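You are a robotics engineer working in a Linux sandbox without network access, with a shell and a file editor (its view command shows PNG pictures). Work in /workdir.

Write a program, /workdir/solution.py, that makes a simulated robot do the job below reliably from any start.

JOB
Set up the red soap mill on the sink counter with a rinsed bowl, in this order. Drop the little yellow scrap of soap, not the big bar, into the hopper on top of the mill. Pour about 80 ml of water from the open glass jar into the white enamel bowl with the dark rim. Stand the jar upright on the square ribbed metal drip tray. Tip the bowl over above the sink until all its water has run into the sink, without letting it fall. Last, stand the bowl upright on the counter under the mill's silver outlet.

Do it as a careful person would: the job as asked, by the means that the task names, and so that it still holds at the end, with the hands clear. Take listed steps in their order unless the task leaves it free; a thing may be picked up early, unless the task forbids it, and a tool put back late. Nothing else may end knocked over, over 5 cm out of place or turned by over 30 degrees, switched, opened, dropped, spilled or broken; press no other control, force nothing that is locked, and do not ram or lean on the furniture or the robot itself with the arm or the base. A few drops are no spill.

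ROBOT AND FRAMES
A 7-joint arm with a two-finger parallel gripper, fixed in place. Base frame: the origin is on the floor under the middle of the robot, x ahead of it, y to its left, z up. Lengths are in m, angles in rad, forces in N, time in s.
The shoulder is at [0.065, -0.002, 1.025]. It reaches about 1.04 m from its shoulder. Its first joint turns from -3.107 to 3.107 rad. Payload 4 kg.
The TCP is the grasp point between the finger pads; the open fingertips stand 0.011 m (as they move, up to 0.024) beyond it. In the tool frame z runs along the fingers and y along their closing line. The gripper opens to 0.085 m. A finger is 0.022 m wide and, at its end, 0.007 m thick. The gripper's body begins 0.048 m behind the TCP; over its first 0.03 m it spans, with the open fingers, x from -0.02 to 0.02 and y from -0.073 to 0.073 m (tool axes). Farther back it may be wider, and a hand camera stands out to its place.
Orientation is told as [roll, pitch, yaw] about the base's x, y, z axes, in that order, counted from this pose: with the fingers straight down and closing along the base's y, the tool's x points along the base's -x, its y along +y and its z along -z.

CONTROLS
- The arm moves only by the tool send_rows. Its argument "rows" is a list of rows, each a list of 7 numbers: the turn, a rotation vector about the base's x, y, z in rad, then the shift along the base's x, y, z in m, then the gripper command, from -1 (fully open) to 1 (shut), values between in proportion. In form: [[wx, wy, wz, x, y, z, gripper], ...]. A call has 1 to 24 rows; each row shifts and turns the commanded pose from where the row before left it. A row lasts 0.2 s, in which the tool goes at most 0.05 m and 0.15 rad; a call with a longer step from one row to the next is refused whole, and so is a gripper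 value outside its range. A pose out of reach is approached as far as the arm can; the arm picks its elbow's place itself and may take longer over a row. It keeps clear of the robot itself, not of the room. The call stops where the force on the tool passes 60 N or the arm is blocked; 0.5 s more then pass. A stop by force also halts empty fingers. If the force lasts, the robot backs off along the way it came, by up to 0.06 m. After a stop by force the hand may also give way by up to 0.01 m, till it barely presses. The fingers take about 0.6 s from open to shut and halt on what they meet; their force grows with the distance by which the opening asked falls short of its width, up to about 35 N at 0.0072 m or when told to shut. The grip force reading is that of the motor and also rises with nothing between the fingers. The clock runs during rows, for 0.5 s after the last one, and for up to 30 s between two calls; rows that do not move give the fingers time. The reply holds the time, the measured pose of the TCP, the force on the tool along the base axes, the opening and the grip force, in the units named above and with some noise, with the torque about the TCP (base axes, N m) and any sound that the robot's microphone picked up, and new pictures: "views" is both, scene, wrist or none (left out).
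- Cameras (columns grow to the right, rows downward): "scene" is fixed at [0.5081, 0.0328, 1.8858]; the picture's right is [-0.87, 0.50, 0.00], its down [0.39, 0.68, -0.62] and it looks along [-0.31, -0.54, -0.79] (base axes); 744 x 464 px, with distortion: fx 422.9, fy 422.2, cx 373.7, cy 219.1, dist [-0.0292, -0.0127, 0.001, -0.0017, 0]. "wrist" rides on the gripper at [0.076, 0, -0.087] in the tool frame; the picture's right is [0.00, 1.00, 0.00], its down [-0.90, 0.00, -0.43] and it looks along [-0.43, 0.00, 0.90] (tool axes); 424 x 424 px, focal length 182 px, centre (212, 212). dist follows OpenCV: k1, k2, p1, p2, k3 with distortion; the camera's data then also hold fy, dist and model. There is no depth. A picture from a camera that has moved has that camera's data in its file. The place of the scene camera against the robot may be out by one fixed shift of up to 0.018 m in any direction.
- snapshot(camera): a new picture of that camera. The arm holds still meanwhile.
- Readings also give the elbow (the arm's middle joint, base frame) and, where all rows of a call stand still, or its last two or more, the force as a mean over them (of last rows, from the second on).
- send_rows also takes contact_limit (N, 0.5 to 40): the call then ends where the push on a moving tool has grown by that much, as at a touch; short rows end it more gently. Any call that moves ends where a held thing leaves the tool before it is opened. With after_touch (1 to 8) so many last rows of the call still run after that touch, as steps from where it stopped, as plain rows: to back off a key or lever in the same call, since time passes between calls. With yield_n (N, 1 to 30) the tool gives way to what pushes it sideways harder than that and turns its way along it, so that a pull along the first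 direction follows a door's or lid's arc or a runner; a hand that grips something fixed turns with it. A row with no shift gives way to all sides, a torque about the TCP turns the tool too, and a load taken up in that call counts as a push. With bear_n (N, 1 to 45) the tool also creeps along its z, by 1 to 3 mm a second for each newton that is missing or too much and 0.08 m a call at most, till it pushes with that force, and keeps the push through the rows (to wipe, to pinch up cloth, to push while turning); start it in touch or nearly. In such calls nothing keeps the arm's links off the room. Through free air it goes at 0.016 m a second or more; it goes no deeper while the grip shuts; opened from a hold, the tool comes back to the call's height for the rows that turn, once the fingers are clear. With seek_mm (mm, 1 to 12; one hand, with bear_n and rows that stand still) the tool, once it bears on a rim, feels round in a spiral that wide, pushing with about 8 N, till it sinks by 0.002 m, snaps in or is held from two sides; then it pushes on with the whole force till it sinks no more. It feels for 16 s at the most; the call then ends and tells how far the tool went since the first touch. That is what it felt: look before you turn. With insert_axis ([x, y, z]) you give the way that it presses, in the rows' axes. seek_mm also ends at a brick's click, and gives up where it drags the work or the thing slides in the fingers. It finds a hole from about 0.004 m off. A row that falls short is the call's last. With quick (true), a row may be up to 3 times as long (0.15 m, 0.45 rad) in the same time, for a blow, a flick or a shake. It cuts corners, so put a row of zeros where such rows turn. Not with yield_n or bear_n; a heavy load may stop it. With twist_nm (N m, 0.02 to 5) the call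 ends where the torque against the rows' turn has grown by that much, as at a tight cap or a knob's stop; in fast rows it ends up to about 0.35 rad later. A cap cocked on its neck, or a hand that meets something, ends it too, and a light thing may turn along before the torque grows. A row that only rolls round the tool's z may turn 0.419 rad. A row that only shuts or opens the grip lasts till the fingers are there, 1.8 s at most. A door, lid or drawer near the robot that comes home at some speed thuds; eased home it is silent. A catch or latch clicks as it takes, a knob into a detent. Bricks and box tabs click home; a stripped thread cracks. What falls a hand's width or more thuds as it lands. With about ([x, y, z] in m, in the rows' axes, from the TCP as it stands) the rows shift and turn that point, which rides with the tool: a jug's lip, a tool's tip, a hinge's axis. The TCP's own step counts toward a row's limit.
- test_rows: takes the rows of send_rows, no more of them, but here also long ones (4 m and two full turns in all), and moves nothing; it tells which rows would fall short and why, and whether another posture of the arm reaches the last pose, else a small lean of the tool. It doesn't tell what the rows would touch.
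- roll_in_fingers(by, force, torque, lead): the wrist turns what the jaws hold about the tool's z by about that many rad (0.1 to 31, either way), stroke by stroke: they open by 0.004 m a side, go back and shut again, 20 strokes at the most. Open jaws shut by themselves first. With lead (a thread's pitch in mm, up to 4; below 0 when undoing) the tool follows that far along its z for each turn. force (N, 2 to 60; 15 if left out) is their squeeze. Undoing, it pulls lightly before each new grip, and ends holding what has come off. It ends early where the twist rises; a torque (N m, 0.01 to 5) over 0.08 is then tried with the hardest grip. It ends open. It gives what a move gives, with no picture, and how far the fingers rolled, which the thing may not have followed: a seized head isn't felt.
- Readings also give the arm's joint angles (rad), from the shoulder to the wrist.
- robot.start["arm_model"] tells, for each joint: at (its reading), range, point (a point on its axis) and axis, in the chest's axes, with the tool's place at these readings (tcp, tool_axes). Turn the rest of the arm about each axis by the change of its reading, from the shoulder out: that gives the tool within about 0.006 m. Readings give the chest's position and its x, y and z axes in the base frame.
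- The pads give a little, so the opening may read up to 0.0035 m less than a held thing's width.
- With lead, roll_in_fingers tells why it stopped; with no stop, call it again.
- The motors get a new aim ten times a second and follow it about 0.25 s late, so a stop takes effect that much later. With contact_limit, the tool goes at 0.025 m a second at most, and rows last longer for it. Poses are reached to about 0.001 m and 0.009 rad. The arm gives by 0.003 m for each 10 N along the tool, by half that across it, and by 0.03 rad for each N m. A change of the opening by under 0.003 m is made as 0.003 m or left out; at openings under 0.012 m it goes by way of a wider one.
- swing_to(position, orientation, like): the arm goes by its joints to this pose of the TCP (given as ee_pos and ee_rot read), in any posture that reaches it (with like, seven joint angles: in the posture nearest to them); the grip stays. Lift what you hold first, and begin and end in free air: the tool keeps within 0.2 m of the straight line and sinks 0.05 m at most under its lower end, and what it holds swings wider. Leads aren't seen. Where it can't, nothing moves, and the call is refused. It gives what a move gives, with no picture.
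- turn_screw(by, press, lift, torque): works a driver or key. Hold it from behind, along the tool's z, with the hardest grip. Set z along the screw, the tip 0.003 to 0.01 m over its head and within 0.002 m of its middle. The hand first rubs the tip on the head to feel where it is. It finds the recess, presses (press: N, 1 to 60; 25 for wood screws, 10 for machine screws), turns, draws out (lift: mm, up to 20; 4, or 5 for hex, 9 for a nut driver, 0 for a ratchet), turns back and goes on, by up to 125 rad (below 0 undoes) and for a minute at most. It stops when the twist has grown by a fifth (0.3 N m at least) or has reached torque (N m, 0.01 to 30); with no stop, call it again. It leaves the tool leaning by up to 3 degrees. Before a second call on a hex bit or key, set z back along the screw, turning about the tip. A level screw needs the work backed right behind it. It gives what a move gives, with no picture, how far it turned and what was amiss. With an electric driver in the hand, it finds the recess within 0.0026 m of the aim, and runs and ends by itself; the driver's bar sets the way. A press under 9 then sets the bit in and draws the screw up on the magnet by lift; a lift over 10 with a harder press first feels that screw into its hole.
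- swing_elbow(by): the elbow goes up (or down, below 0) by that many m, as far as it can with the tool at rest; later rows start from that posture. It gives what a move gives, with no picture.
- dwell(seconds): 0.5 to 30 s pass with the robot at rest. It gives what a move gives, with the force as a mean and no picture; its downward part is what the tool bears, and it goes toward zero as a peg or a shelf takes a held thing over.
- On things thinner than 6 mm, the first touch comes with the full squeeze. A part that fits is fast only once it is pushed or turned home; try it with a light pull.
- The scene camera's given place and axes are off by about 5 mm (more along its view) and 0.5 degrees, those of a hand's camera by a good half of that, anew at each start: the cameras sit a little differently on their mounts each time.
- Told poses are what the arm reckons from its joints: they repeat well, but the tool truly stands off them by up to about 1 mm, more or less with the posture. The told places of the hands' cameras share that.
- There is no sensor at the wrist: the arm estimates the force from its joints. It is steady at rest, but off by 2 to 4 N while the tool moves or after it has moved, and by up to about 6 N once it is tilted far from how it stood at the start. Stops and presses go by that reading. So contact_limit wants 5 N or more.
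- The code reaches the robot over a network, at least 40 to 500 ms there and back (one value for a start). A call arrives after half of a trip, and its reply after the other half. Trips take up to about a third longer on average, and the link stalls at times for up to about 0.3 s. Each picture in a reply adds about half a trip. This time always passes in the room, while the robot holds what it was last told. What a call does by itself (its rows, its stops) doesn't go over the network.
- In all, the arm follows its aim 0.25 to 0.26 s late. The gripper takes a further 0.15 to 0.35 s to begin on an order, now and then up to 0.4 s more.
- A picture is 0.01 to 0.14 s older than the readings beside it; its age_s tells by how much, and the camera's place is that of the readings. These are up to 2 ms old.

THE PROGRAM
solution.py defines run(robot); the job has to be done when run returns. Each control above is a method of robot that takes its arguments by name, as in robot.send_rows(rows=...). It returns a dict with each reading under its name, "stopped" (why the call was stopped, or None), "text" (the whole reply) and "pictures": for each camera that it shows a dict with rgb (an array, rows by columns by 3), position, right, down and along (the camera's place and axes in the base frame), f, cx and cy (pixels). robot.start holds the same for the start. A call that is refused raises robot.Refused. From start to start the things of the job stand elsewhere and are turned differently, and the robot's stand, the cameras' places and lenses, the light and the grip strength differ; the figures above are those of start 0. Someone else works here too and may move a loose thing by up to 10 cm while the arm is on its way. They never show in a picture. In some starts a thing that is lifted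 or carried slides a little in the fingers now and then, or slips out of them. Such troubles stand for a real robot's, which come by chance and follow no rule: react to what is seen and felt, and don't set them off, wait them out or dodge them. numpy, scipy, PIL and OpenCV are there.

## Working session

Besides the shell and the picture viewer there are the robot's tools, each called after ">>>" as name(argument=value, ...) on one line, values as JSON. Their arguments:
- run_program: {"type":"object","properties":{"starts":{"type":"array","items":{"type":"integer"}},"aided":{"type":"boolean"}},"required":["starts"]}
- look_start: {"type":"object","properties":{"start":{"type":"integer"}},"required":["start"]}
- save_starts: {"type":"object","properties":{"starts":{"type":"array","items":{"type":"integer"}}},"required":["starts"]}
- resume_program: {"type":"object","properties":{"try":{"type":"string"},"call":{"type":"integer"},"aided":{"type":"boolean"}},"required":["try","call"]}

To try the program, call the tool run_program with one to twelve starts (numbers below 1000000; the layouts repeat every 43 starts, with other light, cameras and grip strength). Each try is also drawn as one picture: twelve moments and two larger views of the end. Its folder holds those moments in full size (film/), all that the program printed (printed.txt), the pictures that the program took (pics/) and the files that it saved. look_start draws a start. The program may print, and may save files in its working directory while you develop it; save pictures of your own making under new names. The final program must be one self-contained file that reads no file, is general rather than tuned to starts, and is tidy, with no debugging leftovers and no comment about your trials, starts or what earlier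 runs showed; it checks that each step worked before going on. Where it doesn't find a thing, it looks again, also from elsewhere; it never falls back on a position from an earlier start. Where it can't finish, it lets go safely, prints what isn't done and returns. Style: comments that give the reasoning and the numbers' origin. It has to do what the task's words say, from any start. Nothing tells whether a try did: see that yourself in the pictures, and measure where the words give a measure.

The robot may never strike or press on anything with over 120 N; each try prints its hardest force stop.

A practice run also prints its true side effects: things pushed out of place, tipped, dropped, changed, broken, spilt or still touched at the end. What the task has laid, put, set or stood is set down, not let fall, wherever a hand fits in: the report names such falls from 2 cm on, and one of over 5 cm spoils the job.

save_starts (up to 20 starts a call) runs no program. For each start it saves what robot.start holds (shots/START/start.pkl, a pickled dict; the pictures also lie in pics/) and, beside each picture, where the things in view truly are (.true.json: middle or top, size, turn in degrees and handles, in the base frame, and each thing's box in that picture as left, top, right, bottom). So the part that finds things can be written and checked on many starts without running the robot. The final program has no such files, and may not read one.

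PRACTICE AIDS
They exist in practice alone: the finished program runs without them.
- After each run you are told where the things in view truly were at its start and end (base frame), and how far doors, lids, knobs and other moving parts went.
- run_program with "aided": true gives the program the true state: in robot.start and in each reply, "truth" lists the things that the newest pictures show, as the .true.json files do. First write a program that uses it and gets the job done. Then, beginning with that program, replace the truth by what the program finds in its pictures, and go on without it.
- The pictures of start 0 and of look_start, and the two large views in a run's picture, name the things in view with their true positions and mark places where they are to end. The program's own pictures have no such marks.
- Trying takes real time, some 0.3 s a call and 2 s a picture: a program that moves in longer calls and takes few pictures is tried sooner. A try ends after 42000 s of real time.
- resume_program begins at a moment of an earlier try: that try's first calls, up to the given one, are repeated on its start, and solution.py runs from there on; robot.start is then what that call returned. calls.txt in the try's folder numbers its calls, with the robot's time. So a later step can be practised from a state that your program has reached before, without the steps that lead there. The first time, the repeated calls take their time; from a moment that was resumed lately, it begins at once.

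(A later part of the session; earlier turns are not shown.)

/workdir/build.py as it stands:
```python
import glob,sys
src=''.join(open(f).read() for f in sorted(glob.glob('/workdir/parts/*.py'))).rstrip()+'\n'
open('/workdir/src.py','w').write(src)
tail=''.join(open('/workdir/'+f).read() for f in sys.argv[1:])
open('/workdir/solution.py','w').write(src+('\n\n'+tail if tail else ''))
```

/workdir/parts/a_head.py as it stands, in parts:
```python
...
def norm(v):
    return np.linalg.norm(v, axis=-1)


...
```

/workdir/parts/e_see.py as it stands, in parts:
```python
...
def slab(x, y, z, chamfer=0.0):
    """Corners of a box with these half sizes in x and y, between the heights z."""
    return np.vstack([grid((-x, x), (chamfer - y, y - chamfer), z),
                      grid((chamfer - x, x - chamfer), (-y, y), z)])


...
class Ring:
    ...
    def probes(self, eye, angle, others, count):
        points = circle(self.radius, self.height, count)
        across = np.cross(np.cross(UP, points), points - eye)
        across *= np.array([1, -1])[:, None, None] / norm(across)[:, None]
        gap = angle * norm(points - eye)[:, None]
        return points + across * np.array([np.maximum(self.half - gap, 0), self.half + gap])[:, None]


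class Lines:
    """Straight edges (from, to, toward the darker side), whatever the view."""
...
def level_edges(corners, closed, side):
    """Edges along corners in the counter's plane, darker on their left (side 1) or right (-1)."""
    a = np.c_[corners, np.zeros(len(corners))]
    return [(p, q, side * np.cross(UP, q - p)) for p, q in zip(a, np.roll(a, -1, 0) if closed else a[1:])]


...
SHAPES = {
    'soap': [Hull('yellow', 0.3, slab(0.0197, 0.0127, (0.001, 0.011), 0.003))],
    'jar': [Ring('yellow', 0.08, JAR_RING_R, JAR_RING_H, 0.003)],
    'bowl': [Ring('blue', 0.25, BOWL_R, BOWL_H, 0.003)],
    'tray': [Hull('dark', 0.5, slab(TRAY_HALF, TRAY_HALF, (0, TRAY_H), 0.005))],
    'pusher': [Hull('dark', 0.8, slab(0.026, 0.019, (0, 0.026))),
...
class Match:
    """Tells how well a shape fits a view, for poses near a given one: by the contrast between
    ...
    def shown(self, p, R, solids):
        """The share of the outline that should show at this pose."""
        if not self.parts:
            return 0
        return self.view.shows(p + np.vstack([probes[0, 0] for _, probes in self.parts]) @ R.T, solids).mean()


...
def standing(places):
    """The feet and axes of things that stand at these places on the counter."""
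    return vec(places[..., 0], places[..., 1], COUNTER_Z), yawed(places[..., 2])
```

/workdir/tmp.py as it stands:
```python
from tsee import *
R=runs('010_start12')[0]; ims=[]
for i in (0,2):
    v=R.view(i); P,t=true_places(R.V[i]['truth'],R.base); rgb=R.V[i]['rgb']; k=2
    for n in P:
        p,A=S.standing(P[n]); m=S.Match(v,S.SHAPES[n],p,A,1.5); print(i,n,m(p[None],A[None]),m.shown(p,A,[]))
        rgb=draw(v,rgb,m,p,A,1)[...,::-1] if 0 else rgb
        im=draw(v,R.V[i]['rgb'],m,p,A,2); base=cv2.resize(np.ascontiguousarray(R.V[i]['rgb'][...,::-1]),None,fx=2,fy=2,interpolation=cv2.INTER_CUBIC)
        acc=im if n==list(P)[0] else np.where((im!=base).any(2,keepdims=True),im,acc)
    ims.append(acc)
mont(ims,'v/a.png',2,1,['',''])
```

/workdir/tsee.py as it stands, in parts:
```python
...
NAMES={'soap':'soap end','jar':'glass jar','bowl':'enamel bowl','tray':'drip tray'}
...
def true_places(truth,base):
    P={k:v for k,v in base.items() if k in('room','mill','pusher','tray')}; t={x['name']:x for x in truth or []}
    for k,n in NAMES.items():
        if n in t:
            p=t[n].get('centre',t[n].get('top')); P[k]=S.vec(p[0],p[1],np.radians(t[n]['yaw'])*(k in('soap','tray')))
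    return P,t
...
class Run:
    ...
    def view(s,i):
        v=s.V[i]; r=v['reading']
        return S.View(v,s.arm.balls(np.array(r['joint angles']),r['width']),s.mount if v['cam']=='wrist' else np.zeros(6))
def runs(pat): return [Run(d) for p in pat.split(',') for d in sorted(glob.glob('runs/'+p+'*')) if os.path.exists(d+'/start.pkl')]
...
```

View /workdir/v/a.png

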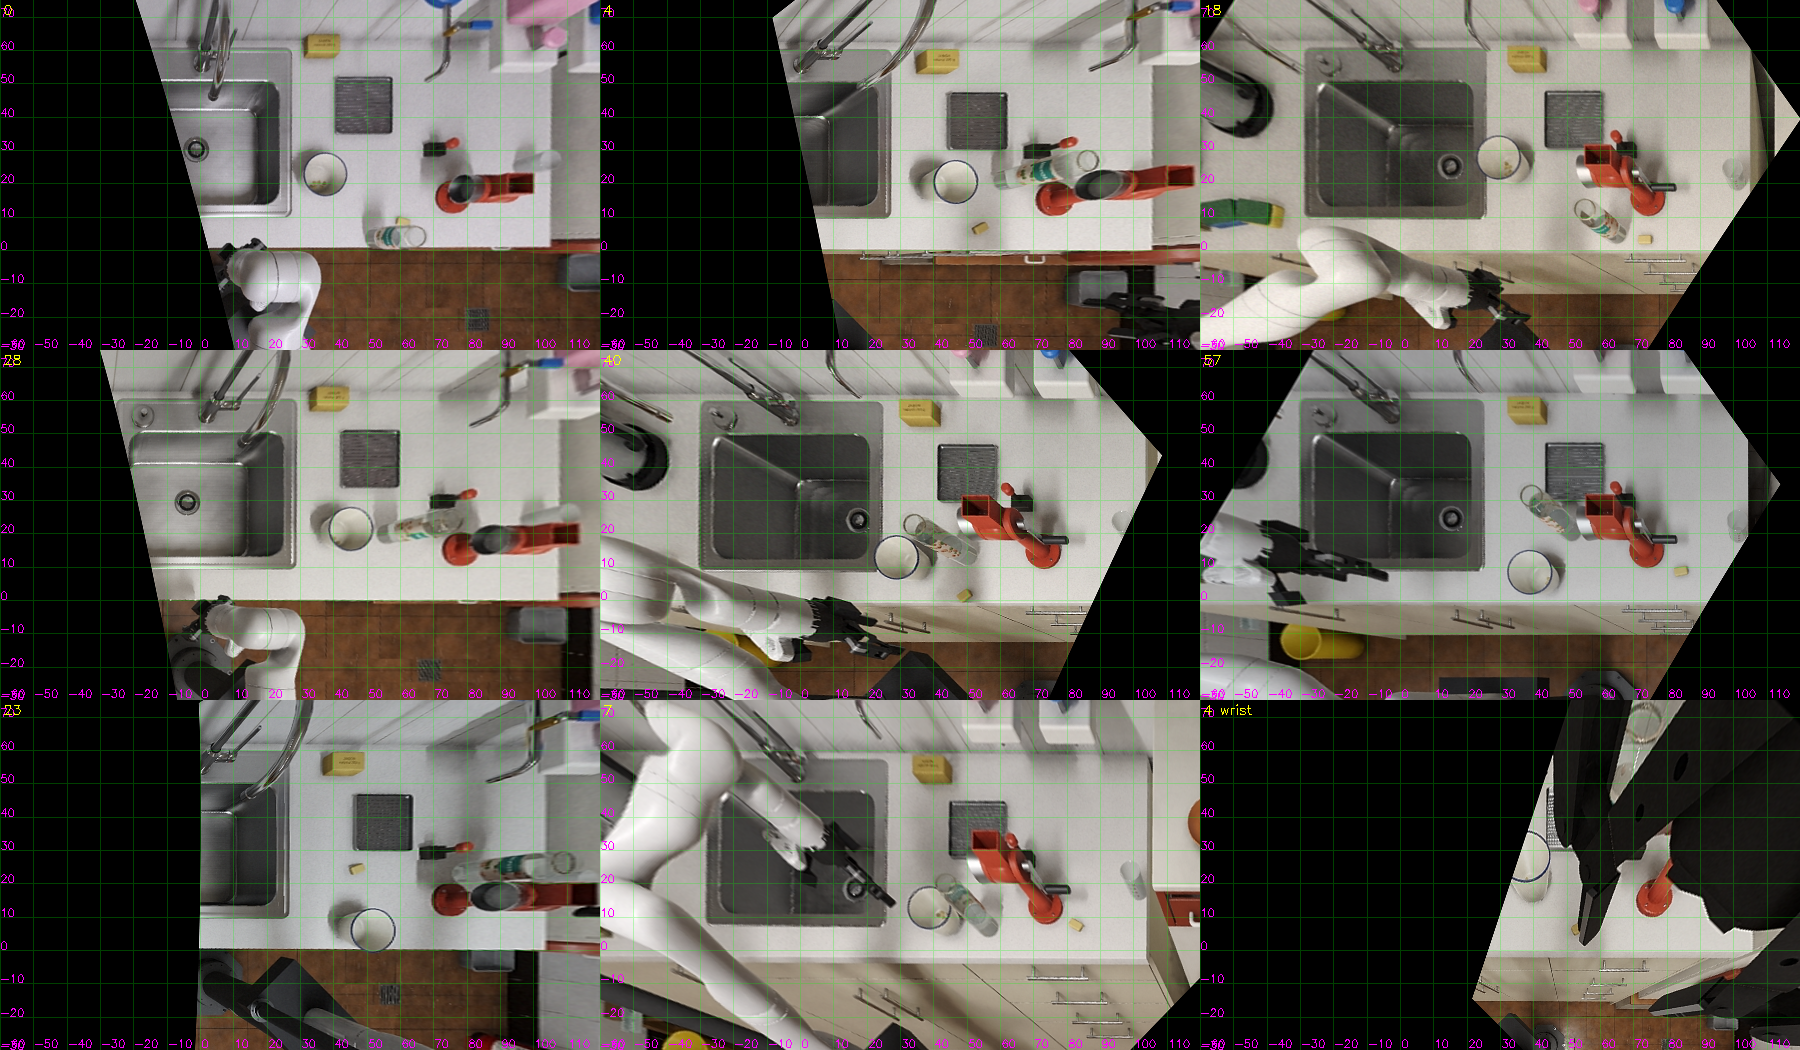

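```bash
cd /workdir && export OMP_NUM_THREADS=1 OPENBLAS_NUM_THREADS=1 && rm v/a.png && sed -i 's|        across \*= np.array(\[1, -1\])\[:, None, None\] / norm(across)\[:, None\]|        across = np.array([across, -across]) / norm(across)[:, None]|' parts/e_see.py && python3 build.py dev_aided.py dev_log.py && python3 tmp.py && cat > fitshape.py <<'EOF'
from tsee import *
from scipy.optimize import minimize
import sys
RS=runs('009,010'); H,Rg,slab,up,ly=S.Hull,S.Ring,S.slab,S.upright,S.lying
def data(name,maxd=0.5,n=40):
    out=[]
    for R in RS:
        for i,v in enumerate(R.V):
            if v['cam']!='wrist' or v['held']==name: continue
            P,t=true_places(v['truth'],R.base)
            if name not in P: continue
            p,A=S.standing(P[name])
            if name in('jar','bowl','soap'):
                x=t[NAMES[name]]
                if x['foot_top_z'][0]>0.915 or x['tilt']>1: continue
                p[2]=x['foot_top_z'][0]
            w=R.view(i)
            if S.norm(p-w.position)<maxd and S.Match(w,S.SHAPES[name],p,A,2).shown(p,A,[])>(0.5 if name!='room' else 0.2): out.append((w,p,A))
    return out[::max(1,len(out)//n)]
def fit(name,make,x0,maxd=0.5):
    D=data(name,maxd); x=np.array(x0,float)
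    for gap in (2.5,1.5):
        f=lambda x:-np.mean([S.Match(w,make(*(x/1000)),p,A,gap)(p[None],A[None])[0] for w,p,A in D])
        r=minimize(f,x,method='Nelder-Mead',options=dict(initial_simplex=np.vstack([x,x+1.5*np.eye(len(x))]),xatol=0.05,fatol=1e-4,maxfev=90*len(x))); x=r.x
    print(name,len(D),x.round(1),'score %.2f from %.2f'%(-r.fun,-f(np.array(x0,float))),flush=True)
if __name__=='__main__':
  if sys.argv[1]=='a':
    fit('soap',lambda a,b,z0,z1,c:[H('yellow',0.3,slab(a,b,(z0,z1),c))],[19.7,12.7,1,11,3],0.3)
    fit('jar',lambda r,h,t:[Rg('yellow',0.08,r,h,t)],[26,159,3])
    fit('bowl',lambda r,h,t:[Rg('blue',0.25,r,h,t)],[59,60,3])
    fit('tray',lambda a,b,z0,z1,c:[H('dark',0.5,slab(a,b,(z0,z1),c))],[85,85,0,12,5])
    fit('pusher',lambda a,b,z1,r,k0,k1:[H('dark',0.8,slab(a,b,(0,z1))),H('red',0.5,up(0,r,(k0,k1)))],[26,19,26,12,66,80])
    fit('room',lambda e,y0,x1,a,b,c,d:[S.Lines(0.25,S.level_edges([(-0.6,y0),(x1,y0),(x1,0.5)],False,-1)+S.level_edges([(a,b),(c,b),(c,d),(a,d)],True,1))],[0,0,1020,-268,90,265,595],2)
  else:
    fit('mill',lambda a,b,z1,x0,x1,r,zc,cx,cr,fx,fr,fh:[H('red',0.5,slab(a,b,(0.15,z1))),H('red',0.5,ly((x0,x1),r,zc)),H('red',0.5,up(cx,cr,(0.01,0.12))),H('red',0.5,up(fx,fr,(0,fh))),H(None,0,ly((-0.092,x0),0.037,0.144))],[31.5,24.5,218,-56,50,36,144,20,19,22,49,10])
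EOF
(python3 fitshape.py a & python3 fitshape.py b; wait)
```

```text
0 room [0.3139] 0.3958333333333333
0 mill [0.5708] 0.9107142857142857
0 pusher [0.7625] 1.0
0 tray [0.7655] 1.0
0 soap [0.555] 1.0
0 jar [0.2965] 1.0
0 bowl [0.462] 1.0
2 room [0.1243] 0.1875
2 mill [0.6306] 1.0
2 pusher [0.6676] 1.0
2 tray [0.431] 0.5625
2 soap [0.5072] 1.0
2 jar [0.133] 1.0
2 bowl [0.038] 0.2708333333333333
soap 16 [19.2 12.2  3.6  9.8  3.5] score 0.57 from 0.46
jar 31 [ 25.2 160.    3.3] score 0.28 from 0.23
bowl 60 [60.  60.4  4.1] score 0.43 from 0.30
tray 79 [83.  83.9 -0.2 12.8  6.4] score 0.43 from 0.41
pusher 75 [25.2 18.1 21.4 13.  62.4 79.1] score 0.68 from 0.55
room 44 [ -13.    -0.8 1046.7 -286.7   90.8  269.5  599.5] score 0.19 from 0.15
mill 41 [ 31.1  24.2 217.4 -43.1  47.2  35.2 144.9  23.9  19.   30.5  48.8  11.7] score 0.55 from 0.40
```

View /workdir/v/a.png

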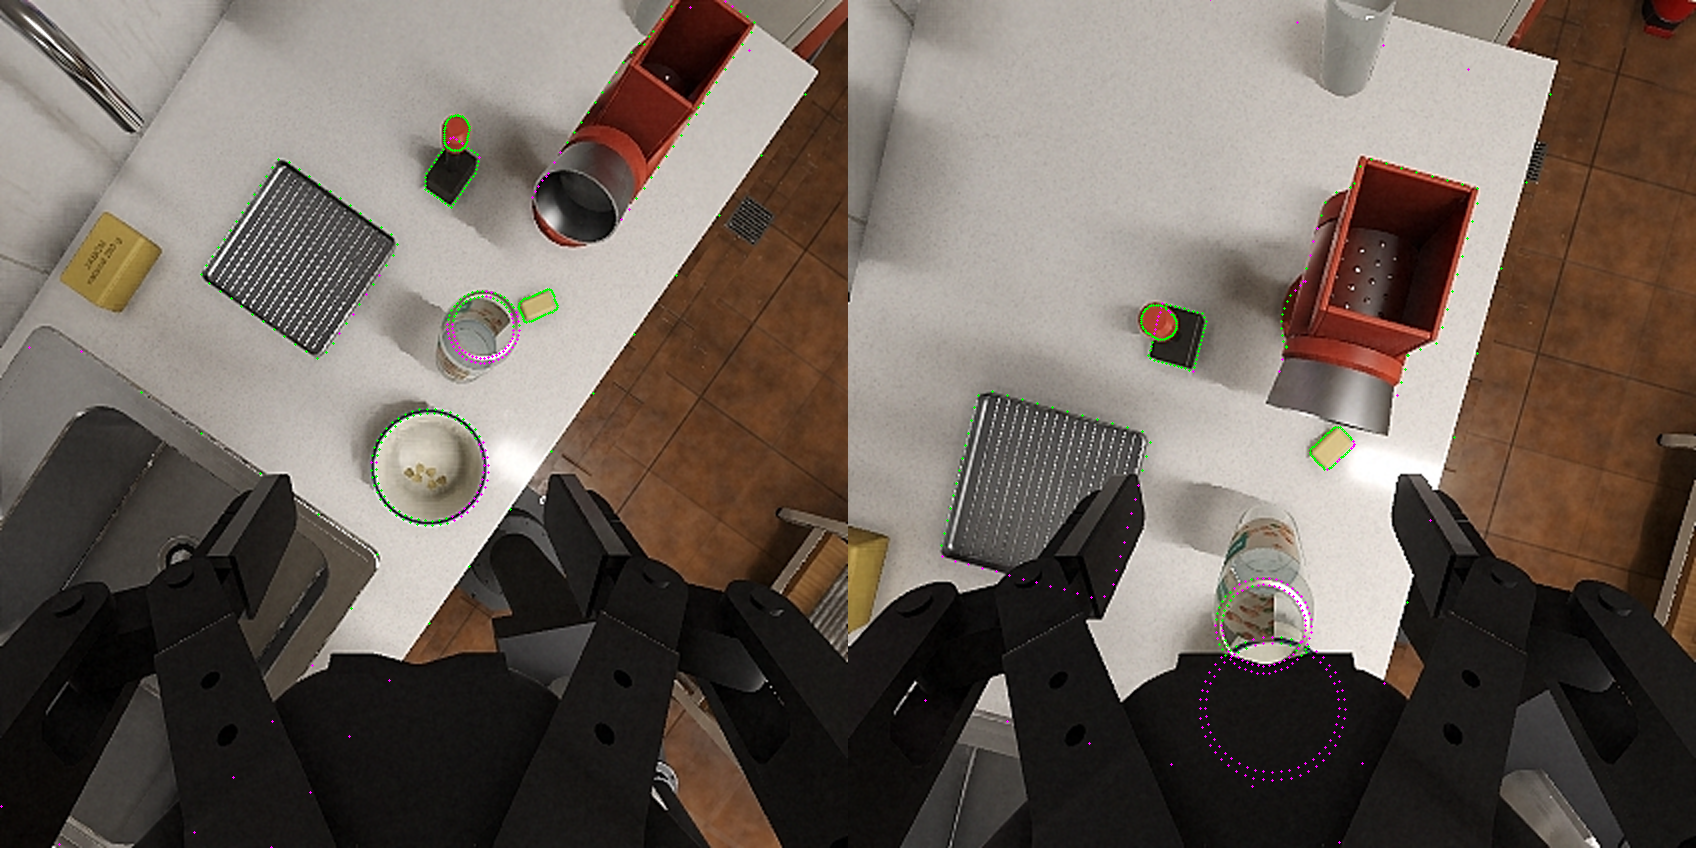

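```bash
cd /workdir && ls && wc -l parts/*.py && cat parts/a_head.py
```

```text
__pycache__
build.py
cal.py
calib.py
dev_aided.py
dev_log.py
fing.py
fing2.py
fing3.py
fitshape.py
kin0.py
lay.py
lib.py
mock.py
mont.py
parts
pics
plot_lay.py
pv.py
rect.py
ringcal.pkl
runs
shots
show_truth.py
solution.py
src.py
start0
tmp.py
tplan.py
tsee.py
v
wat.py
  119 parts/a_head.py
  254 parts/b_model.py
  211 parts/c_plan.py
  303 parts/d_steps.py
  216 parts/e_see.py
   78 parts/f_motion.py
  261 parts/g_job.py
 1442 total
"""Set up the soap mill with a rinsed bowl.

The steps: soap scrap into the hopper, about 80 ml from the jar into the bowl, jar onto the drip
tray, bowl emptied over the sink, bowl under the mill's outlet.

Things are found by matching their known shapes against the pictures. Every move is first played
through on a model of the arm among the things found, for many ways of gripping and carrying at
once, and the way with the most room is taken. All poses are in the base frame, in m and rad.
"""
import itertools

import cv2
import numpy as np
from scipy.ndimage import map_coordinates
from scipy.optimize import brentq, minimize
from scipy.spatial.transform import Rotation, Slerp

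# Sizes of the things, measured in calibrated close-up pictures. Heights count from a thing's foot.
COUNTER_Z = 0.91
SOAP_SIZE = np.array([0.040, 0.026, 0.012])
JAR_R, JAR_H = 0.032, 0.173
JAR_RING_R, JAR_RING_H = 0.026, 0.159       # the tan thread ring under the mouth
JAR_LIP_R = 0.026
BOWL_R, BOWL_H, BOWL_FOOT_R = 0.060, 0.060, 0.042   # BOWL_R, BOWL_H: middle of the dark rim
BOWL_FLARE = np.radians(17)                 # the wall's lean
TRAY_HALF, TRAY_H, TRAY_FLOOR = 0.085, 0.012, 0.004
HOPPER_HALF = np.array([0.029, 0.022])      # the opening; its long side lies along the drum
HOPPER_Z = 1.128
OUTLET_X = -0.088                           # the outlet's mouth, from the hopper along the drum

# The hand (from the robot's description).
OPEN = 0.085
TOOL_DOWN = np.diag([-1.0, 1.0, -1.0])      # the tool's axes at orientation [0, 0, 0]
CAMERA_AT = np.array([0.076, 0.0, -0.087])
CAMERA_DIP = np.arcsin(0.43)                # it looks this much toward the fingers

UP = np.array([0.0, 0.0, 1.0])


class Failed(Exception):
    """A step can't be done."""


# ---------------------------------------------------------------------------------- geometry
# All of these work on single values and on arrays of them.

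def vec(x, y, z):
    return np.stack(np.broadcast_arrays(x, y, z), -1).astype(float)


def norm(v):
    return np.linalg.norm(v, axis=-1)


def heading(angle):
    return vec(np.cos(angle), np.sin(angle), 0)


def bearing(v):
    return np.arctan2(v[..., 1], v[..., 0])


def wrap(angle):
    return (angle + np.pi) % (2 * np.pi) - np.pi


def turn(rotvec):
    rotvec = np.asarray(rotvec, float)
    return Rotation.from_rotvec(rotvec.reshape(-1, 3)).as_matrix().reshape(rotvec.shape + (3,))


def yawed(angle):
    return turn(vec(0, 0, angle))


def inverse(R):
    return np.swapaxes(R, -1, -2)


def apply(R, v):
    return (R @ np.asarray(v, float)[..., None])[..., 0]


def turn_between(R0, R1):
    return Rotation.from_matrix(R1 @ inverse(R0)).as_rotvec()


def pointing(azimuth, pitch):
    """Tool axes for fingers that point along azimuth, pitch below the level, camera on top."""
    return yawed(azimuth) @ turn(vec(0, np.pi / 2 + pitch, 0)) @ yawed(np.pi)


def circle(radius, z, count):
    return radius * heading(np.linspace(0, 2 * np.pi, count, endpoint=False)) + z * UP


def grid(*axes):
    return np.stack(np.meshgrid(*axes, indexing='ij'), -1).reshape(-1, len(axes))


def to_world(place, points):
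    """Points of a thing that stands at place = (x, y, yaw); their z stays as it is."""
    return np.asarray(points, float) @ inverse(yawed(place[2])) + vec(place[0], place[1], 0)


def to_local(place, points):
    return (np.asarray(points, float) - vec(place[0], place[1], 0)) @ yawed(place[2])


def foot(place):
    return vec(place[0], place[1], COUNTER_Z)


def fingertip(width):
    """How far the tips stand beyond the TCP. The fingers swing on 57 mm links: 11 mm when open,
    24 mm when shut."""
    return np.sqrt(0.057 ** 2 - (width / 2 - 0.0053) ** 2) - 0.0321
```

```bash
cd /workdir && cat parts/b_model.py parts/c_plan.py
```

```text
# ---------------------------------------------------------------------------------- the arm

class Arm:
    """Kinematics from robot.start['arm_model'], for many postures at once."""

    def __init__(self, start):
        model = start['arm_model']
        self.low, self.high = np.array(model['range']).T
        self.at = np.array(model['at'])
        self.axes = np.array(model['axis']) / norm(model['axis'])[:, None]
        self.points = np.array(model['point']) + start['chest position']
        self.tcp = np.array(model['tcp']) + start['chest position']
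        self.tool = Rotation.from_matrix(np.array(model['tool_axes']).T).as_matrix()
        self.cross = np.cross(np.eye(3), self.axes[:, None])
        # With all joints at 0 the arm stands straight up; postures() starts from there.
        tcp, tool, points, axes = (a[0] for a in self.forward(np.zeros((1, 7))))
        self.shoulder = vec(points[0, 0], points[0, 1], points[1, 2])
        self.upper, self.fore, self.hand = np.diff([*points[[1, 3, 5], 2], tcp[2]])
        self.signs, self.tool_upright = np.sign(axes[:, 1] + axes[:, 2]), tool

    def forward(self, q):
        """The TCP, the tool's axes, and each joint's point and axis."""
        R, shift = np.tile(np.eye(3), (len(q), 1, 1)), np.zeros((len(q), 3))
        points, axes = [], []
        for i, K in enumerate(self.cross):
            points.append(R @ self.points[i] + shift)
            axes.append(R @ self.axes[i])
            angle = (q[:, i] - self.at[i])[:, None, None]
            R = R @ (np.eye(3) + np.sin(angle) * K + (1 - np.cos(angle)) * (K @ K))
            shift = points[-1] - R @ self.points[i]
        return R @ self.tcp + shift, R @ self.tool, np.stack(points, 1), np.stack(axes, 1)

    def track(self, q, p, R, rounds=2):
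        """Go to a nearby pose with the least joint motion, which is how the arm follows rows."""
        for _ in range(rounds):
            tcp, tool, points, axes = self.forward(q)
            error = np.hstack([p - tcp, 0.5 * np.cross(tool, R, axis=1).sum(2)])
            Jt = np.concatenate([np.cross(axes, tcp[:, None] - points), axes], 2)
            step = apply(Jt, np.linalg.solve(inverse(Jt) @ Jt + 1e-4 * np.eye(6),
                                             error[..., None])[..., 0])
            q = q + np.clip(step, -0.5, 0.5)
        return q

    def postures(self, p, R, swivel, flip):
        """Joint angles for poses, with the elbow swung by swivel from straight up and the wrist
        bent either way (flip). Solved as if shoulder and wrist were balls, then refined."""
        reach = p - self.hand * R[:, :, 2] - self.shoulder
        length = np.clip(norm(reach), 0.15, self.upper + self.fore - 1e-3)
        elbow = np.arccos((length ** 2 - self.upper ** 2 - self.fore ** 2)
                          / (2 * self.upper * self.fore))
        lean = np.arccos(reach[:, 2] / norm(reach)) - np.arctan2(
            self.fore * np.sin(elbow), self.upper + self.fore * np.cos(elbow))
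        upper = (turn(reach * (swivel / norm(reach))[:, None])
                 @ yawed(bearing(reach)) @ turn(vec(0, lean, 0)))
        wrist = inverse(upper @ turn(vec(0, elbow, 0))) @ R @ self.tool_upright.T

        def zyz(M, side):
            return vec(np.arctan2(side * M[:, 1, 2], side * M[:, 0, 2]),
                       side * np.arccos(np.clip(M[:, 2, 2], -1, 1)),
                       np.arctan2(side * M[:, 2, 1], -side * M[:, 2, 0]))

        # Of the shoulder's two solutions, the one that leaves joint 3 nearer its middle.
        shoulder = zyz(upper, np.where(upper[:, 2, 0] <= 0, 1, -1))
        q = np.hstack([shoulder, elbow[:, None], zyz(wrist, flip)]) * self.signs
        return self.track(q, p, R, rounds=4)

    def balls(self, q, width):
        """Balls (x, y, z, radius) that cover the arm and the hand, to tell where they hide things."""
        (p,), (R,), (points,), _ = self.forward(q[None])
        hand, chain = hand_balls(width), [points[0], *points[[1, 3, 5]]]
        links = np.vstack([np.linspace(a, b, 9) for a, b in zip(chain, chain[1:])])
        return np.vstack([np.c_[p + hand[:, :3] @ R.T, hand[:, 3]], np.c_[links, np.full(len(links), 0.075)]])

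    def limit_room(self, q):
        """Room to the joints' ends. Joints 1, 3, 5 and 7 count half: they run fastest when the
        arm strays from the plan. A nearly straight elbow counts as an end."""
        room = np.minimum(q - self.low, self.high - q) * [0.5, 1, 0.5, 1, 0.5, 1, 0.5]
        return np.minimum(room.min(1), q[:, 3] - 0.3)


def hand_balls(width):
    """Balls (x, y, z, radius; tool frame) that cover the hand, fitted to side views of it. The
    first PAD_BALLS are the finger pads."""
    half, tip = width / 2, fingertip(width)
    finger = [(0.006, half + 0.004, tip - 0.005, 0.0055), (-0.006, half + 0.004, tip - 0.005, 0.0055),
              (0.004, half + 0.006, tip - 0.018, 0.008), (-0.004, half + 0.006, tip - 0.018, 0.008),
              (0, half + 0.009, tip - 0.032, 0.013),
              (0.007, half + 0.017, tip - 0.047, 0.015), (-0.007, half + 0.017, tip - 0.047, 0.015),
              (0, half + 0.015, tip - 0.072, 0.018), (0, half + 0.015, tip - 0.097, 0.018),
              (0, 0.016, -0.072, 0.025),                                # palm
              (-0.048, 0.01, -0.11, 0.026),                             # plug on the back
              (0.075, 0.033, -0.153, 0.022)]                            # sensor bar on the wrist
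    middle = [(0.081, 0, -0.099, 0.031), (0.07, 0, -0.145, 0.028),      # camera, sensor bar
              (0, 0, -0.095, 0.042), (0, 0, -0.13, 0.047), (0, 0, -0.17, 0.048),
              (0, 0, -0.21, 0.046), (0, 0, -0.25, 0.05)]
    return np.array([(x, side * y, z, r) for x, y, z, r in finger for side in (1, -1)] + middle)


PAD_BALLS = 10
# Balls along the arm: share of the way from elbow to wrist (below 0: back to the shoulder), radius.
LINK_BALLS = np.array([(-0.5, 0.065), (-0.25, 0.065), (0, 0.08), (0.25, 0.062), (0.5, 0.055),
                       (0.75, 0.058), (1, 0.072)])
# Balls that fill the things when they are carried, from their foot.
LOAD_BALLS = {
    'soap': np.array([(x, y, 0.006, 0.0065) for x in (-0.014, 0, 0.014) for y in (-0.007, 0.007)]),
    'jar': np.array([(0, 0, z, JAR_R + 0.001) for z in (0.033, 0.06, 0.087, 0.114, 0.141)]
                    + [(*p, 0.011) for p in circle(0.022, 0.011, 6)]
                    + [(*p, 0.009) for p in circle(0.021, JAR_H - 0.008, 8)]),
    'bowl': np.array([(*p, 0.011) for p in circle(BOWL_R - 0.006, BOWL_H - 0.007, 16)]
                     + [(*p, 0.018) for p in circle(BOWL_FOOT_R - 0.012, 0.018, 8)]),
}


# ---------------------------------------------------------------------------------- the room

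class Solid:
    """A box (three half sizes) or a cylinder (radius, half length) to keep clear of."""

    def __init__(self, name, centre, axes, half):
        self.name = name
        self.centre, self.axes, self.half = (np.float32(a) for a in (centre, axes, half))
        self.span = np.abs(axes) @ (half if len(half) == 3 else [half[0], *half])

    def distance(self, points):
        local = np.abs((points - self.centre) @ self.axes)
        if len(self.half) == 2:
            local = np.stack([np.hypot(local[..., 0], local[..., 1]), local[..., 2]], -1)
        beyond = local - self.half
        return norm(np.maximum(beyond, 0)) + np.minimum(beyond.max(-1), 0)


def box(name, place, x, y, z):
    low, high = np.array([x, y, z]).T
    return Solid(name, to_world(place, (low + high) / 2), yawed(place[2]), (high - low) / 2)


def rod(name, place, a, b, radius):
    a, b = to_world(place, [a, b])
    axes = np.linalg.svd([b - a])[2][::-1].T
    return Solid(name, (a + b) / 2, axes, [radius, norm(b - a) / 2])


def stand_solids():
    """The robot's own camera mast and pedestal, in the base frame."""
    base = (0, 0, 0)
    return [rod('mast', base, (-0.06, 0.165, 0.7), (-0.06, 0.165, 1.6), 0.04),
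            box('mast', base, (-0.09, 0.06), (0.11, 0.23), (1.5, 1.65)),
            rod('pedestal', base, (0.06, 0, 0.7), (0.06, 0, 1.09), 0.07)]


def room_solids(room):
    """What is built in round the sink. The room's frame starts on the counter's front edge
    before the middle of the sink, with x to the right and y toward the wall."""
    arch = [(0, 0.55, 0.9), (0, 0.55, 1.18), (0, 0.51, 1.245), (0, 0.445, 1.262), (0, 0.385, 1.24),
            (0, 0.352, 1.185), (0, 0.35, 1.11)]
    return [box('counter', room, (-2, 2), (-0.005, 1), (0, COUNTER_Z)),
            box('drawers', room, (-2, 2), (-0.05, 1), (0, 0.85)),
            box('wall', room, (-2, 2), (0.61, 1), (0, 3)),
            box('cupboard', room, (-2, 2), (0.22, 1), (1.6, 3)),
            box('ledge', room, (-0.3, 0.6), (0.48, 1), (0, 0.95)),          # soap bar, plug
            box('kettle', room, (-2, -0.3), (0.04, 1), (0, 1.15)),
            box('cup', room, (0.895, 2), (0.04, 1), (0, 0.99)),
            box('washer', room, (1.1, 2), (-0.1, 1), (0, 1.25)),
            box('dispensers', room, (0.655, 1.0), (0.405, 1), (1.09, 1.36)),
            rod('filter', room, (0.48, 0.57, 1.175), (0.48, 0.57, 1.6), 0.055),
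            rod('spout', room, (0.48, 0.383, 1.143), (0.48, 0.383, 1.205), 0.009),
            rod('spout', room, (0.48, 0.38, 1.197), (0.48, 0.53, 1.197), 0.011),
            box('spout', room, (0.465, 0.545), (0.435, 0.465), (1.195, 1.24)),
            box('tap', room, (-0.03, 0.085), (0.52, 0.6), (0, 1.07))
            ] + [rod('tap', room, a, b, 0.018) for a, b in zip(arch, arch[1:])]


def thing_solids(name, place):
    z = COUNTER_Z
    if name == 'unseen':    # where the things not yet found may stand; place is the room's
        return [box(name, place, (0.25, 1.0), (0.02, 0.6), (z, HOPPER_Z + 0.01))]
    if name == 'mill':
        return [rod(name, place, (-0.093, 0, 1.054), (0.055, 0, 1.054), 0.038),     # outlet, drum
                box(name, place, (-0.032, 0.032), (-0.025, 0.025), (1.06, HOPPER_Z)),
                rod(name, place, (0.024, 0, z), (0.012, 0, 1.03), 0.022),           # column
                rod(name, place, (0.022, 0, z), (0.022, 0, z + 0.012), 0.05),       # foot
                box(name, place, (0.05, 0.072), (-0.012, 0.012), (0.968, 1.068)),   # crank
                rod(name, place, (0.06, 0, 0.98), (0.132, 0, 0.98), 0.011)]
    if name == 'pusher':
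        return [box(name, place, (-0.027, 0.027), (-0.02, 0.02), (z, z + 0.028)),
                rod(name, place, (0, 0, z), (0, 0, z + 0.083), 0.014)]
    if name == 'tray':
        return [box(name, place, (-TRAY_HALF, TRAY_HALF), (-TRAY_HALF, TRAY_HALF), (z, z + TRAY_H))]
    if name == 'soap':
        return [box(name, place, (-0.02, 0.02), (-0.013, 0.013), (z, z + SOAP_SIZE[2]))]
    if name == 'jar':
        return [rod(name, place, (0, 0, z), (0, 0, z + JAR_H), JAR_R)]
    return [rod(name, place, (0, 0, z), (0, 0, z + 0.03), 0.052),                   # bowl
            rod(name, place, (0, 0, z + 0.03), (0, 0, z + BOWL_H + 0.002), BOWL_R + 0.002)]


class Space:
    """Tells how much room the robot has, with a given opening and load, among the solids."""

    ENOUGH = 0.035      # more room than this earns nothing
    LEAST = 0.003       # less is refused: things are placed to about 2 mm, and the balls are roomy

    def __init__(self, arm, places, width=OPEN, load=None, without=None, rest='counter'):
        """without: the thing that the fingers go for or leave; rest: what the load may touch."""
        self.arm, self.hand, self.load, self.rest = arm, hand_balls(width), load, rest
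        self.reaching = (load or without) == 'soap'     # the pads then go down to the counter
        self.solids = stand_solids()
        for name, place in places.items():
            if name not in (load, without):
                self.solids += room_solids(place) if name == 'room' else thing_solids(name, place)

    def room(self, points, p, R, hold_p=None, hold_R=None):
        """points: of the joints; hold_p, hold_R: the load's foot and axes in the tool frame."""
        shoulder, elbow, wrist = points[:, 1, None], points[:, 3, None], points[:, 5, None]
        share = LINK_BALLS[:, :1]
        centres = [p[:, None] + self.hand[:, :3] @ inverse(R),
                   elbow + np.abs(share) * np.where(share < 0, shoulder - elbow, wrist - elbow)]
        radii = [self.hand[:, 3], LINK_BALLS[:, 1]]
        if self.load:
            balls = LOAD_BALLS[self.load]
            centres.append((p + apply(R, hold_p))[:, None] + balls[:, :3] @ inverse(R @ hold_R))
            radii.append(balls[:, 3])
        centres, radii = np.float32(np.concatenate(centres, 1)), np.float32(np.concatenate(radii))
        index = np.arange(len(radii))
        is_load = index >= len(self.hand) + len(LINK_BALLS)
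        is_link = (index >= len(self.hand)) & ~is_load
        reach = radii[:, None] + self.ENOUGH
        low, high = centres.min(0) - reach, centres.max(0) + reach
        room = np.full(len(p), self.ENOUGH)
        for solid in self.solids:
            near = ((high > solid.centre - solid.span) & (low < solid.centre + solid.span)).all(1)
            if solid.name == 'counter' and self.reaching:
                near &= index >= PAD_BALLS
            if solid.name in ('counter', self.rest):
                near &= ~is_load
            if solid.name == 'pedestal':
                near[len(self.hand)] = False
            if near.any():
                room = np.minimum(room, (solid.distance(centres[:, near]) - radii[near]).min(1))
        # The hand and its load against the upper arm.
        along = np.float32((elbow - shoulder) / self.arm.upper)
        offset = centres[:, ~is_link] - np.float32(shoulder)
        offset -= along * np.clip((offset * along).sum(-1, keepdims=True), 0, self.arm.upper)
        return np.minimum(room, (norm(offset) - radii[~is_link]).min(1) - 0.08)

    def judge(self, q, hold_p=None, hold_R=None):
        """For postures: their poses, how near they come to anything and to a joint's end (each
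        from 0 for far to 1), and whether they are allowed."""
        p, R, points, _ = self.arm.forward(q)
        room, limit = self.room(points, p, R, hold_p, hold_R), self.arm.limit_room(q)
        return (p, R, (1 - room / self.ENOUGH) ** 2, np.maximum(1 - limit / 0.45, 0) ** 2,
                (room > self.LEAST) & (limit > 0.09))


# ---------------------------------------------------------------------------------- planning

LIFT = 0.025        # things are carried this high where they can: clear of the tray's rim
# Ways to carry, best first: height of the load's foot, bend to the left, draw back at the start.
CARRY_WAYS = [(LIFT, 0, 0), (LIFT, 0.09, 0), (LIFT, -0.09, 0), (0.085, 0, 0), (LIFT, 0, 0.08),
              (0.085, 0, 0.08), (0.085, 0.12, 0), (0.085, -0.12, 0), (0.235, 0, 0), (0.235, 0, 0.08)]


class Ways:
    """Many candidate ways at once: each attribute is an array with one entry a way.

    q, p, R: the joints and the tool's pose where the way has got to; cost: the lower the better;
    route_p, route_R: the poses that it has passed; hold_p, hold_R: the load in the tool frame.
    """

    def __init__(self, **arrays):
        self.__dict__.update(arrays)

    def __len__(self):
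        return len(self.cost)

    def __getitem__(self, which):
        return Ways(**{name: a[which] for name, a in vars(self).items()})

    @staticmethod
    def one(**values):
        return Ways(cost=np.zeros(1), **{name: np.array([v]) for name, v in values.items()})

    def keep(self, allowed):
        if not allowed.any():
            raise Failed('there is no clear way for the arm')
        return self[allowed]

    def fork(self, **options):
        """Every way with every mix of the options."""
        mixes = grid(*options.values())
        ways = self[np.repeat(np.arange(len(self)), len(mixes))]
        for name, column in zip(options, mixes.T):
            setattr(ways, name, np.tile(column, len(self)))
        return ways

    def best(self, count, each=None):
        """The cheapest; with each, only the cheapest of those that are alike in these values."""
        order = np.argsort(self.cost)
        if each is not None:
            order = order[np.sort(np.unique(np.round(each, 3)[order], axis=0, return_index=True)[1])]
        return self[order[:count]]

    def holds(self):
        return getattr(self, 'hold_p', None), getattr(self, 'hold_R', None)

    def tool_for(self, foot_p, axes):
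        """The tool's pose that puts the load's foot and axes there."""
        R = axes @ inverse(self.hold_R)
        return foot_p - apply(R, self.hold_p), R

    def load_pose(self):
        return self.p + apply(self.R, self.hold_p), self.R @ self.hold_R

    def begin_route(self):
        self.route_p, self.route_R = self.p[:, None], self.R[:, None]
        return self

    def posed(self, space, p, R, swivels=(0, -25, 25, -50, 50, -75, 75)):
        """Start at these poses, in all postures that are clear there."""
        self.p, self.R = p, R
        ways = self.fork(swivel=np.radians(swivels), flip=[1, -1])
        ways.q = space.arm.postures(ways.p, ways.R, ways.swivel, ways.flip)
        p, _, near, strain, allowed = space.judge(ways.q, *ways.holds())
        ways.cost = ways.cost + near + strain + 0.1 * ways.swivel ** 2
        ways.first_q = ways.q
        return ways.keep(allowed & (norm(p - ways.p) < 0.001)).begin_route()

    def straight(self, space, p, R=None, stride=0.02):
        """Go on in a straight line, as rows would. Ways that don't get through are dropped."""
        R = self.R if R is None else R
        ways = self[:]
        ways.route_p = np.concatenate([self.route_p, p[:, None]], 1)
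        ways.route_R = np.concatenate([self.route_R, R[:, None]], 1)
        ways.shift, ways.spin, ways.p, ways.R = p - self.p, turn_between(self.R, R), p, R
        # A turn swings the hand's far parts about 0.2 m out.
        ways.steps = np.ceil(np.maximum(norm(ways.shift), 0.2 * norm(ways.spin)) / stride - 1e-6)
        ways.worst = np.zeros(len(ways))
        q, cost, allowed = ways.q.copy(), ways.cost.copy(), np.ones(len(ways), bool)
        for step in range(1, int(ways.steps.max()) + 1):
            i = np.flatnonzero(allowed & (ways.steps >= step))
            if not len(i):
                break
            left = 1 - step / ways.steps[i, None]
            goal = p[i] - left * ways.shift[i]
            next_q = space.arm.track(q[i], goal, turn(-left * ways.spin[i]) @ R[i])
            got, _, near, strain, clear = space.judge(
                next_q, *(h if h is None else h[i] for h in ways.holds()))
            # Joints that race mean a pose near a singular one, where the arm leaves the plan.
            race = np.abs(next_q - q[i]).max(1) * 0.02 / stride
            allowed[i] = clear & (race < 0.45) & (norm(got - goal) < 0.002)
            ways.worst[i] = np.maximum(ways.worst[i], near + strain + 4 * race ** 2)
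            cost[i] += stride * (0.5 + 2 * near + 2 * race)
            q[i] = next_q
        ways.q, ways.cost = q, cost + ways.worst
        return ways.keep(allowed)

    def carried(self, space, goal_p, goal_R):
        """Carry the load upright to these poses: low and straight where that can be done, else
        round or over what is between, if need be after drawing it out of a tight place."""
        self.goal_p, self.goal_R = goal_p, goal_R
        self.origin = np.arange(len(self))
        found, todo = [], self
        for height, aside, back in CARRY_WAYS:
            try:
                found.append(todo.carried_by(space, height, aside, back))
            except Failed:
                continue
            # Those that got through without a squeeze need no other way.
            easy = found[-1].cost - self.cost[found[-1].origin] < 2.5
            todo = todo[~np.isin(todo.origin, found[-1].origin[easy])]
            if not len(todo):
                break
        if not found:
            raise Failed('there is no clear way to carry the ' + space.load)
        ways = Ways(**{name: np.concatenate([getattr(w, name) for w in found])
                       for name in vars(found[0])})
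        return ways.best(len(ways), each=ways.origin[:, None])

    def carried_by(self, space, height, aside, back):
        ways = self[:]
        ways.cost = ways.cost + 5 * height + 3 * abs(aside) + 3 * back
        clear = COUNTER_Z + LIFT - apply(ways.R, ways.hold_p)[:, 2]
        ways.level = np.maximum(clear + height - LIFT, np.minimum(ways.p[:, 2], ways.goal_p[:, 2]))
        drawn = ways.p - back * ways.R[:, :, 2] * [1, 1, 0]
        ways = ways.straight(space, drawn, stride=0.012)
        ways = ways.straight(space, vec(*ways.p.T[:2], ways.level))
        middle = (ways.p + ways.goal_p) / 2 + aside * heading(bearing(ways.goal_p - ways.p) + np.pi / 2)
        ways = ways.straight(space, vec(*middle.T[:2], ways.level),
                             turn(turn_between(ways.R, ways.goal_R) / 2) @ ways.R)
        ways = ways.straight(space, vec(*ways.goal_p.T[:2], ways.level), ways.goal_R)
        return ways.straight(space, ways.goal_p)

    def reachable(self, space, p, R):
        """Those ways for whose poses p, R there is a clear posture, with the cost of the best."""
        trial = self[:]
        trial.origin, trial.cost = np.arange(len(self)), np.zeros(len(self))
        trial = trial.posed(space, p, R, swivels=(0, -45, 45))
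        trial = trial.best(len(trial), each=trial.origin[:, None])
        ways = self[trial.origin]
        ways.outlook = trial.cost
        return ways

    def promising(self, count, each):
        """The count ways with the least cost and outlook; at most a few of those alike in each."""
        order = np.argsort(self.cost + self.outlook)
        kind = np.unique(np.round(each, 3)[order], axis=0, return_inverse=True)[1].ravel()
        by_kind = np.argsort(kind, kind='stable')
        rank = np.empty(len(kind), int)
        rank[by_kind] = np.arange(len(kind)) - np.searchsorted(kind[by_kind], kind[by_kind])
        return self[order[np.argsort(rank, kind='stable')[:count]]]


def swing_cost(space, starts, ends, hold):
    """The cost of going straight by the joints from starts to ends; infinite if not clear."""
    def room_at(q):
        p, R, points, _ = space.arm.forward(q)
        return space.room(points, p, R, *hold)

    steps = np.ceil(np.abs(ends - starts).max(1) / 0.04).clip(1)
    cost, worst = np.abs(ends - starts).max(1), np.zeros(len(ends))
    least = np.minimum(room_at(starts) - 0.004, space.LEAST)
    for step in range(1, int(steps.max()) + 1):
        i = np.flatnonzero(np.isfinite(cost) & (steps >= step))
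        if not len(i):
            break
        room = room_at(starts[i] + (ends - starts)[i] * step / steps[i, None])
        # Near its ends a swing may be as tight as they are; between, it needs 2 cm.
        needed = np.minimum(least[i] + 0.003 * step, space.LEAST + 0.003 * (steps[i] - step))
        cost[i[room < np.minimum(needed, 0.02)]] = np.inf
        worst[i] = np.maximum(worst[i], 1 - room / space.ENOUGH)
    return cost + worst


def plan_swing(space, start, end, hold, rng, direct):
    """Postures that lead from start to end by the joints: directly, or by one or two others."""
    if direct and np.isfinite(swing_cost(space, start[None], end[None], hold)[0]):
        return [end]
    for spread in (0.3, 0.6, 0.45):
        vias = start + (end - start) * rng.uniform(0, 1, (500, 1)) + rng.normal(0, spread, (500, 7))
        _, _, near, _, allowed = space.judge(vias, *hold)
        vias = vias[allowed & (near == 0)]
        if not len(vias):
            continue
        there = swing_cost(space, np.tile(start, (len(vias), 1)), vias, hold)
        on = swing_cost(space, vias, np.tile(end, (len(vias), 1)), hold)
        if np.isfinite(there + on).any():
            return [vias[np.argmin(there + on)], end]
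        a, b = grid(np.argsort(there)[:12], np.argsort(on)[:12]).T
        total = there[a] + swing_cost(space, vias[a], vias[b], hold) + on[b]
        if np.isfinite(total).any():
            return [vias[a[np.argmin(total)]], vias[b[np.argmin(total)]], end]
    return None


def swing_legs(arm, start, end):
    """swing_to wants the tool near the straight line between its ends, and not much below them.
    Legs this short leave it no reason to take another way than the one that was checked."""
    p = arm.forward(np.linspace(start, end, 13))[0]
    stray = norm(p - np.linspace(p[0], p[-1], 13)).max()
    if stray < 0.05 and p[:, 2].min() > min(p[0, 2], p[-1, 2]) - 0.02 and np.abs(end - start).max() < 1.6:
        return [end]
    middle = (start + end) / 2
    return swing_legs(arm, start, middle) + swing_legs(arm, middle, end)
```

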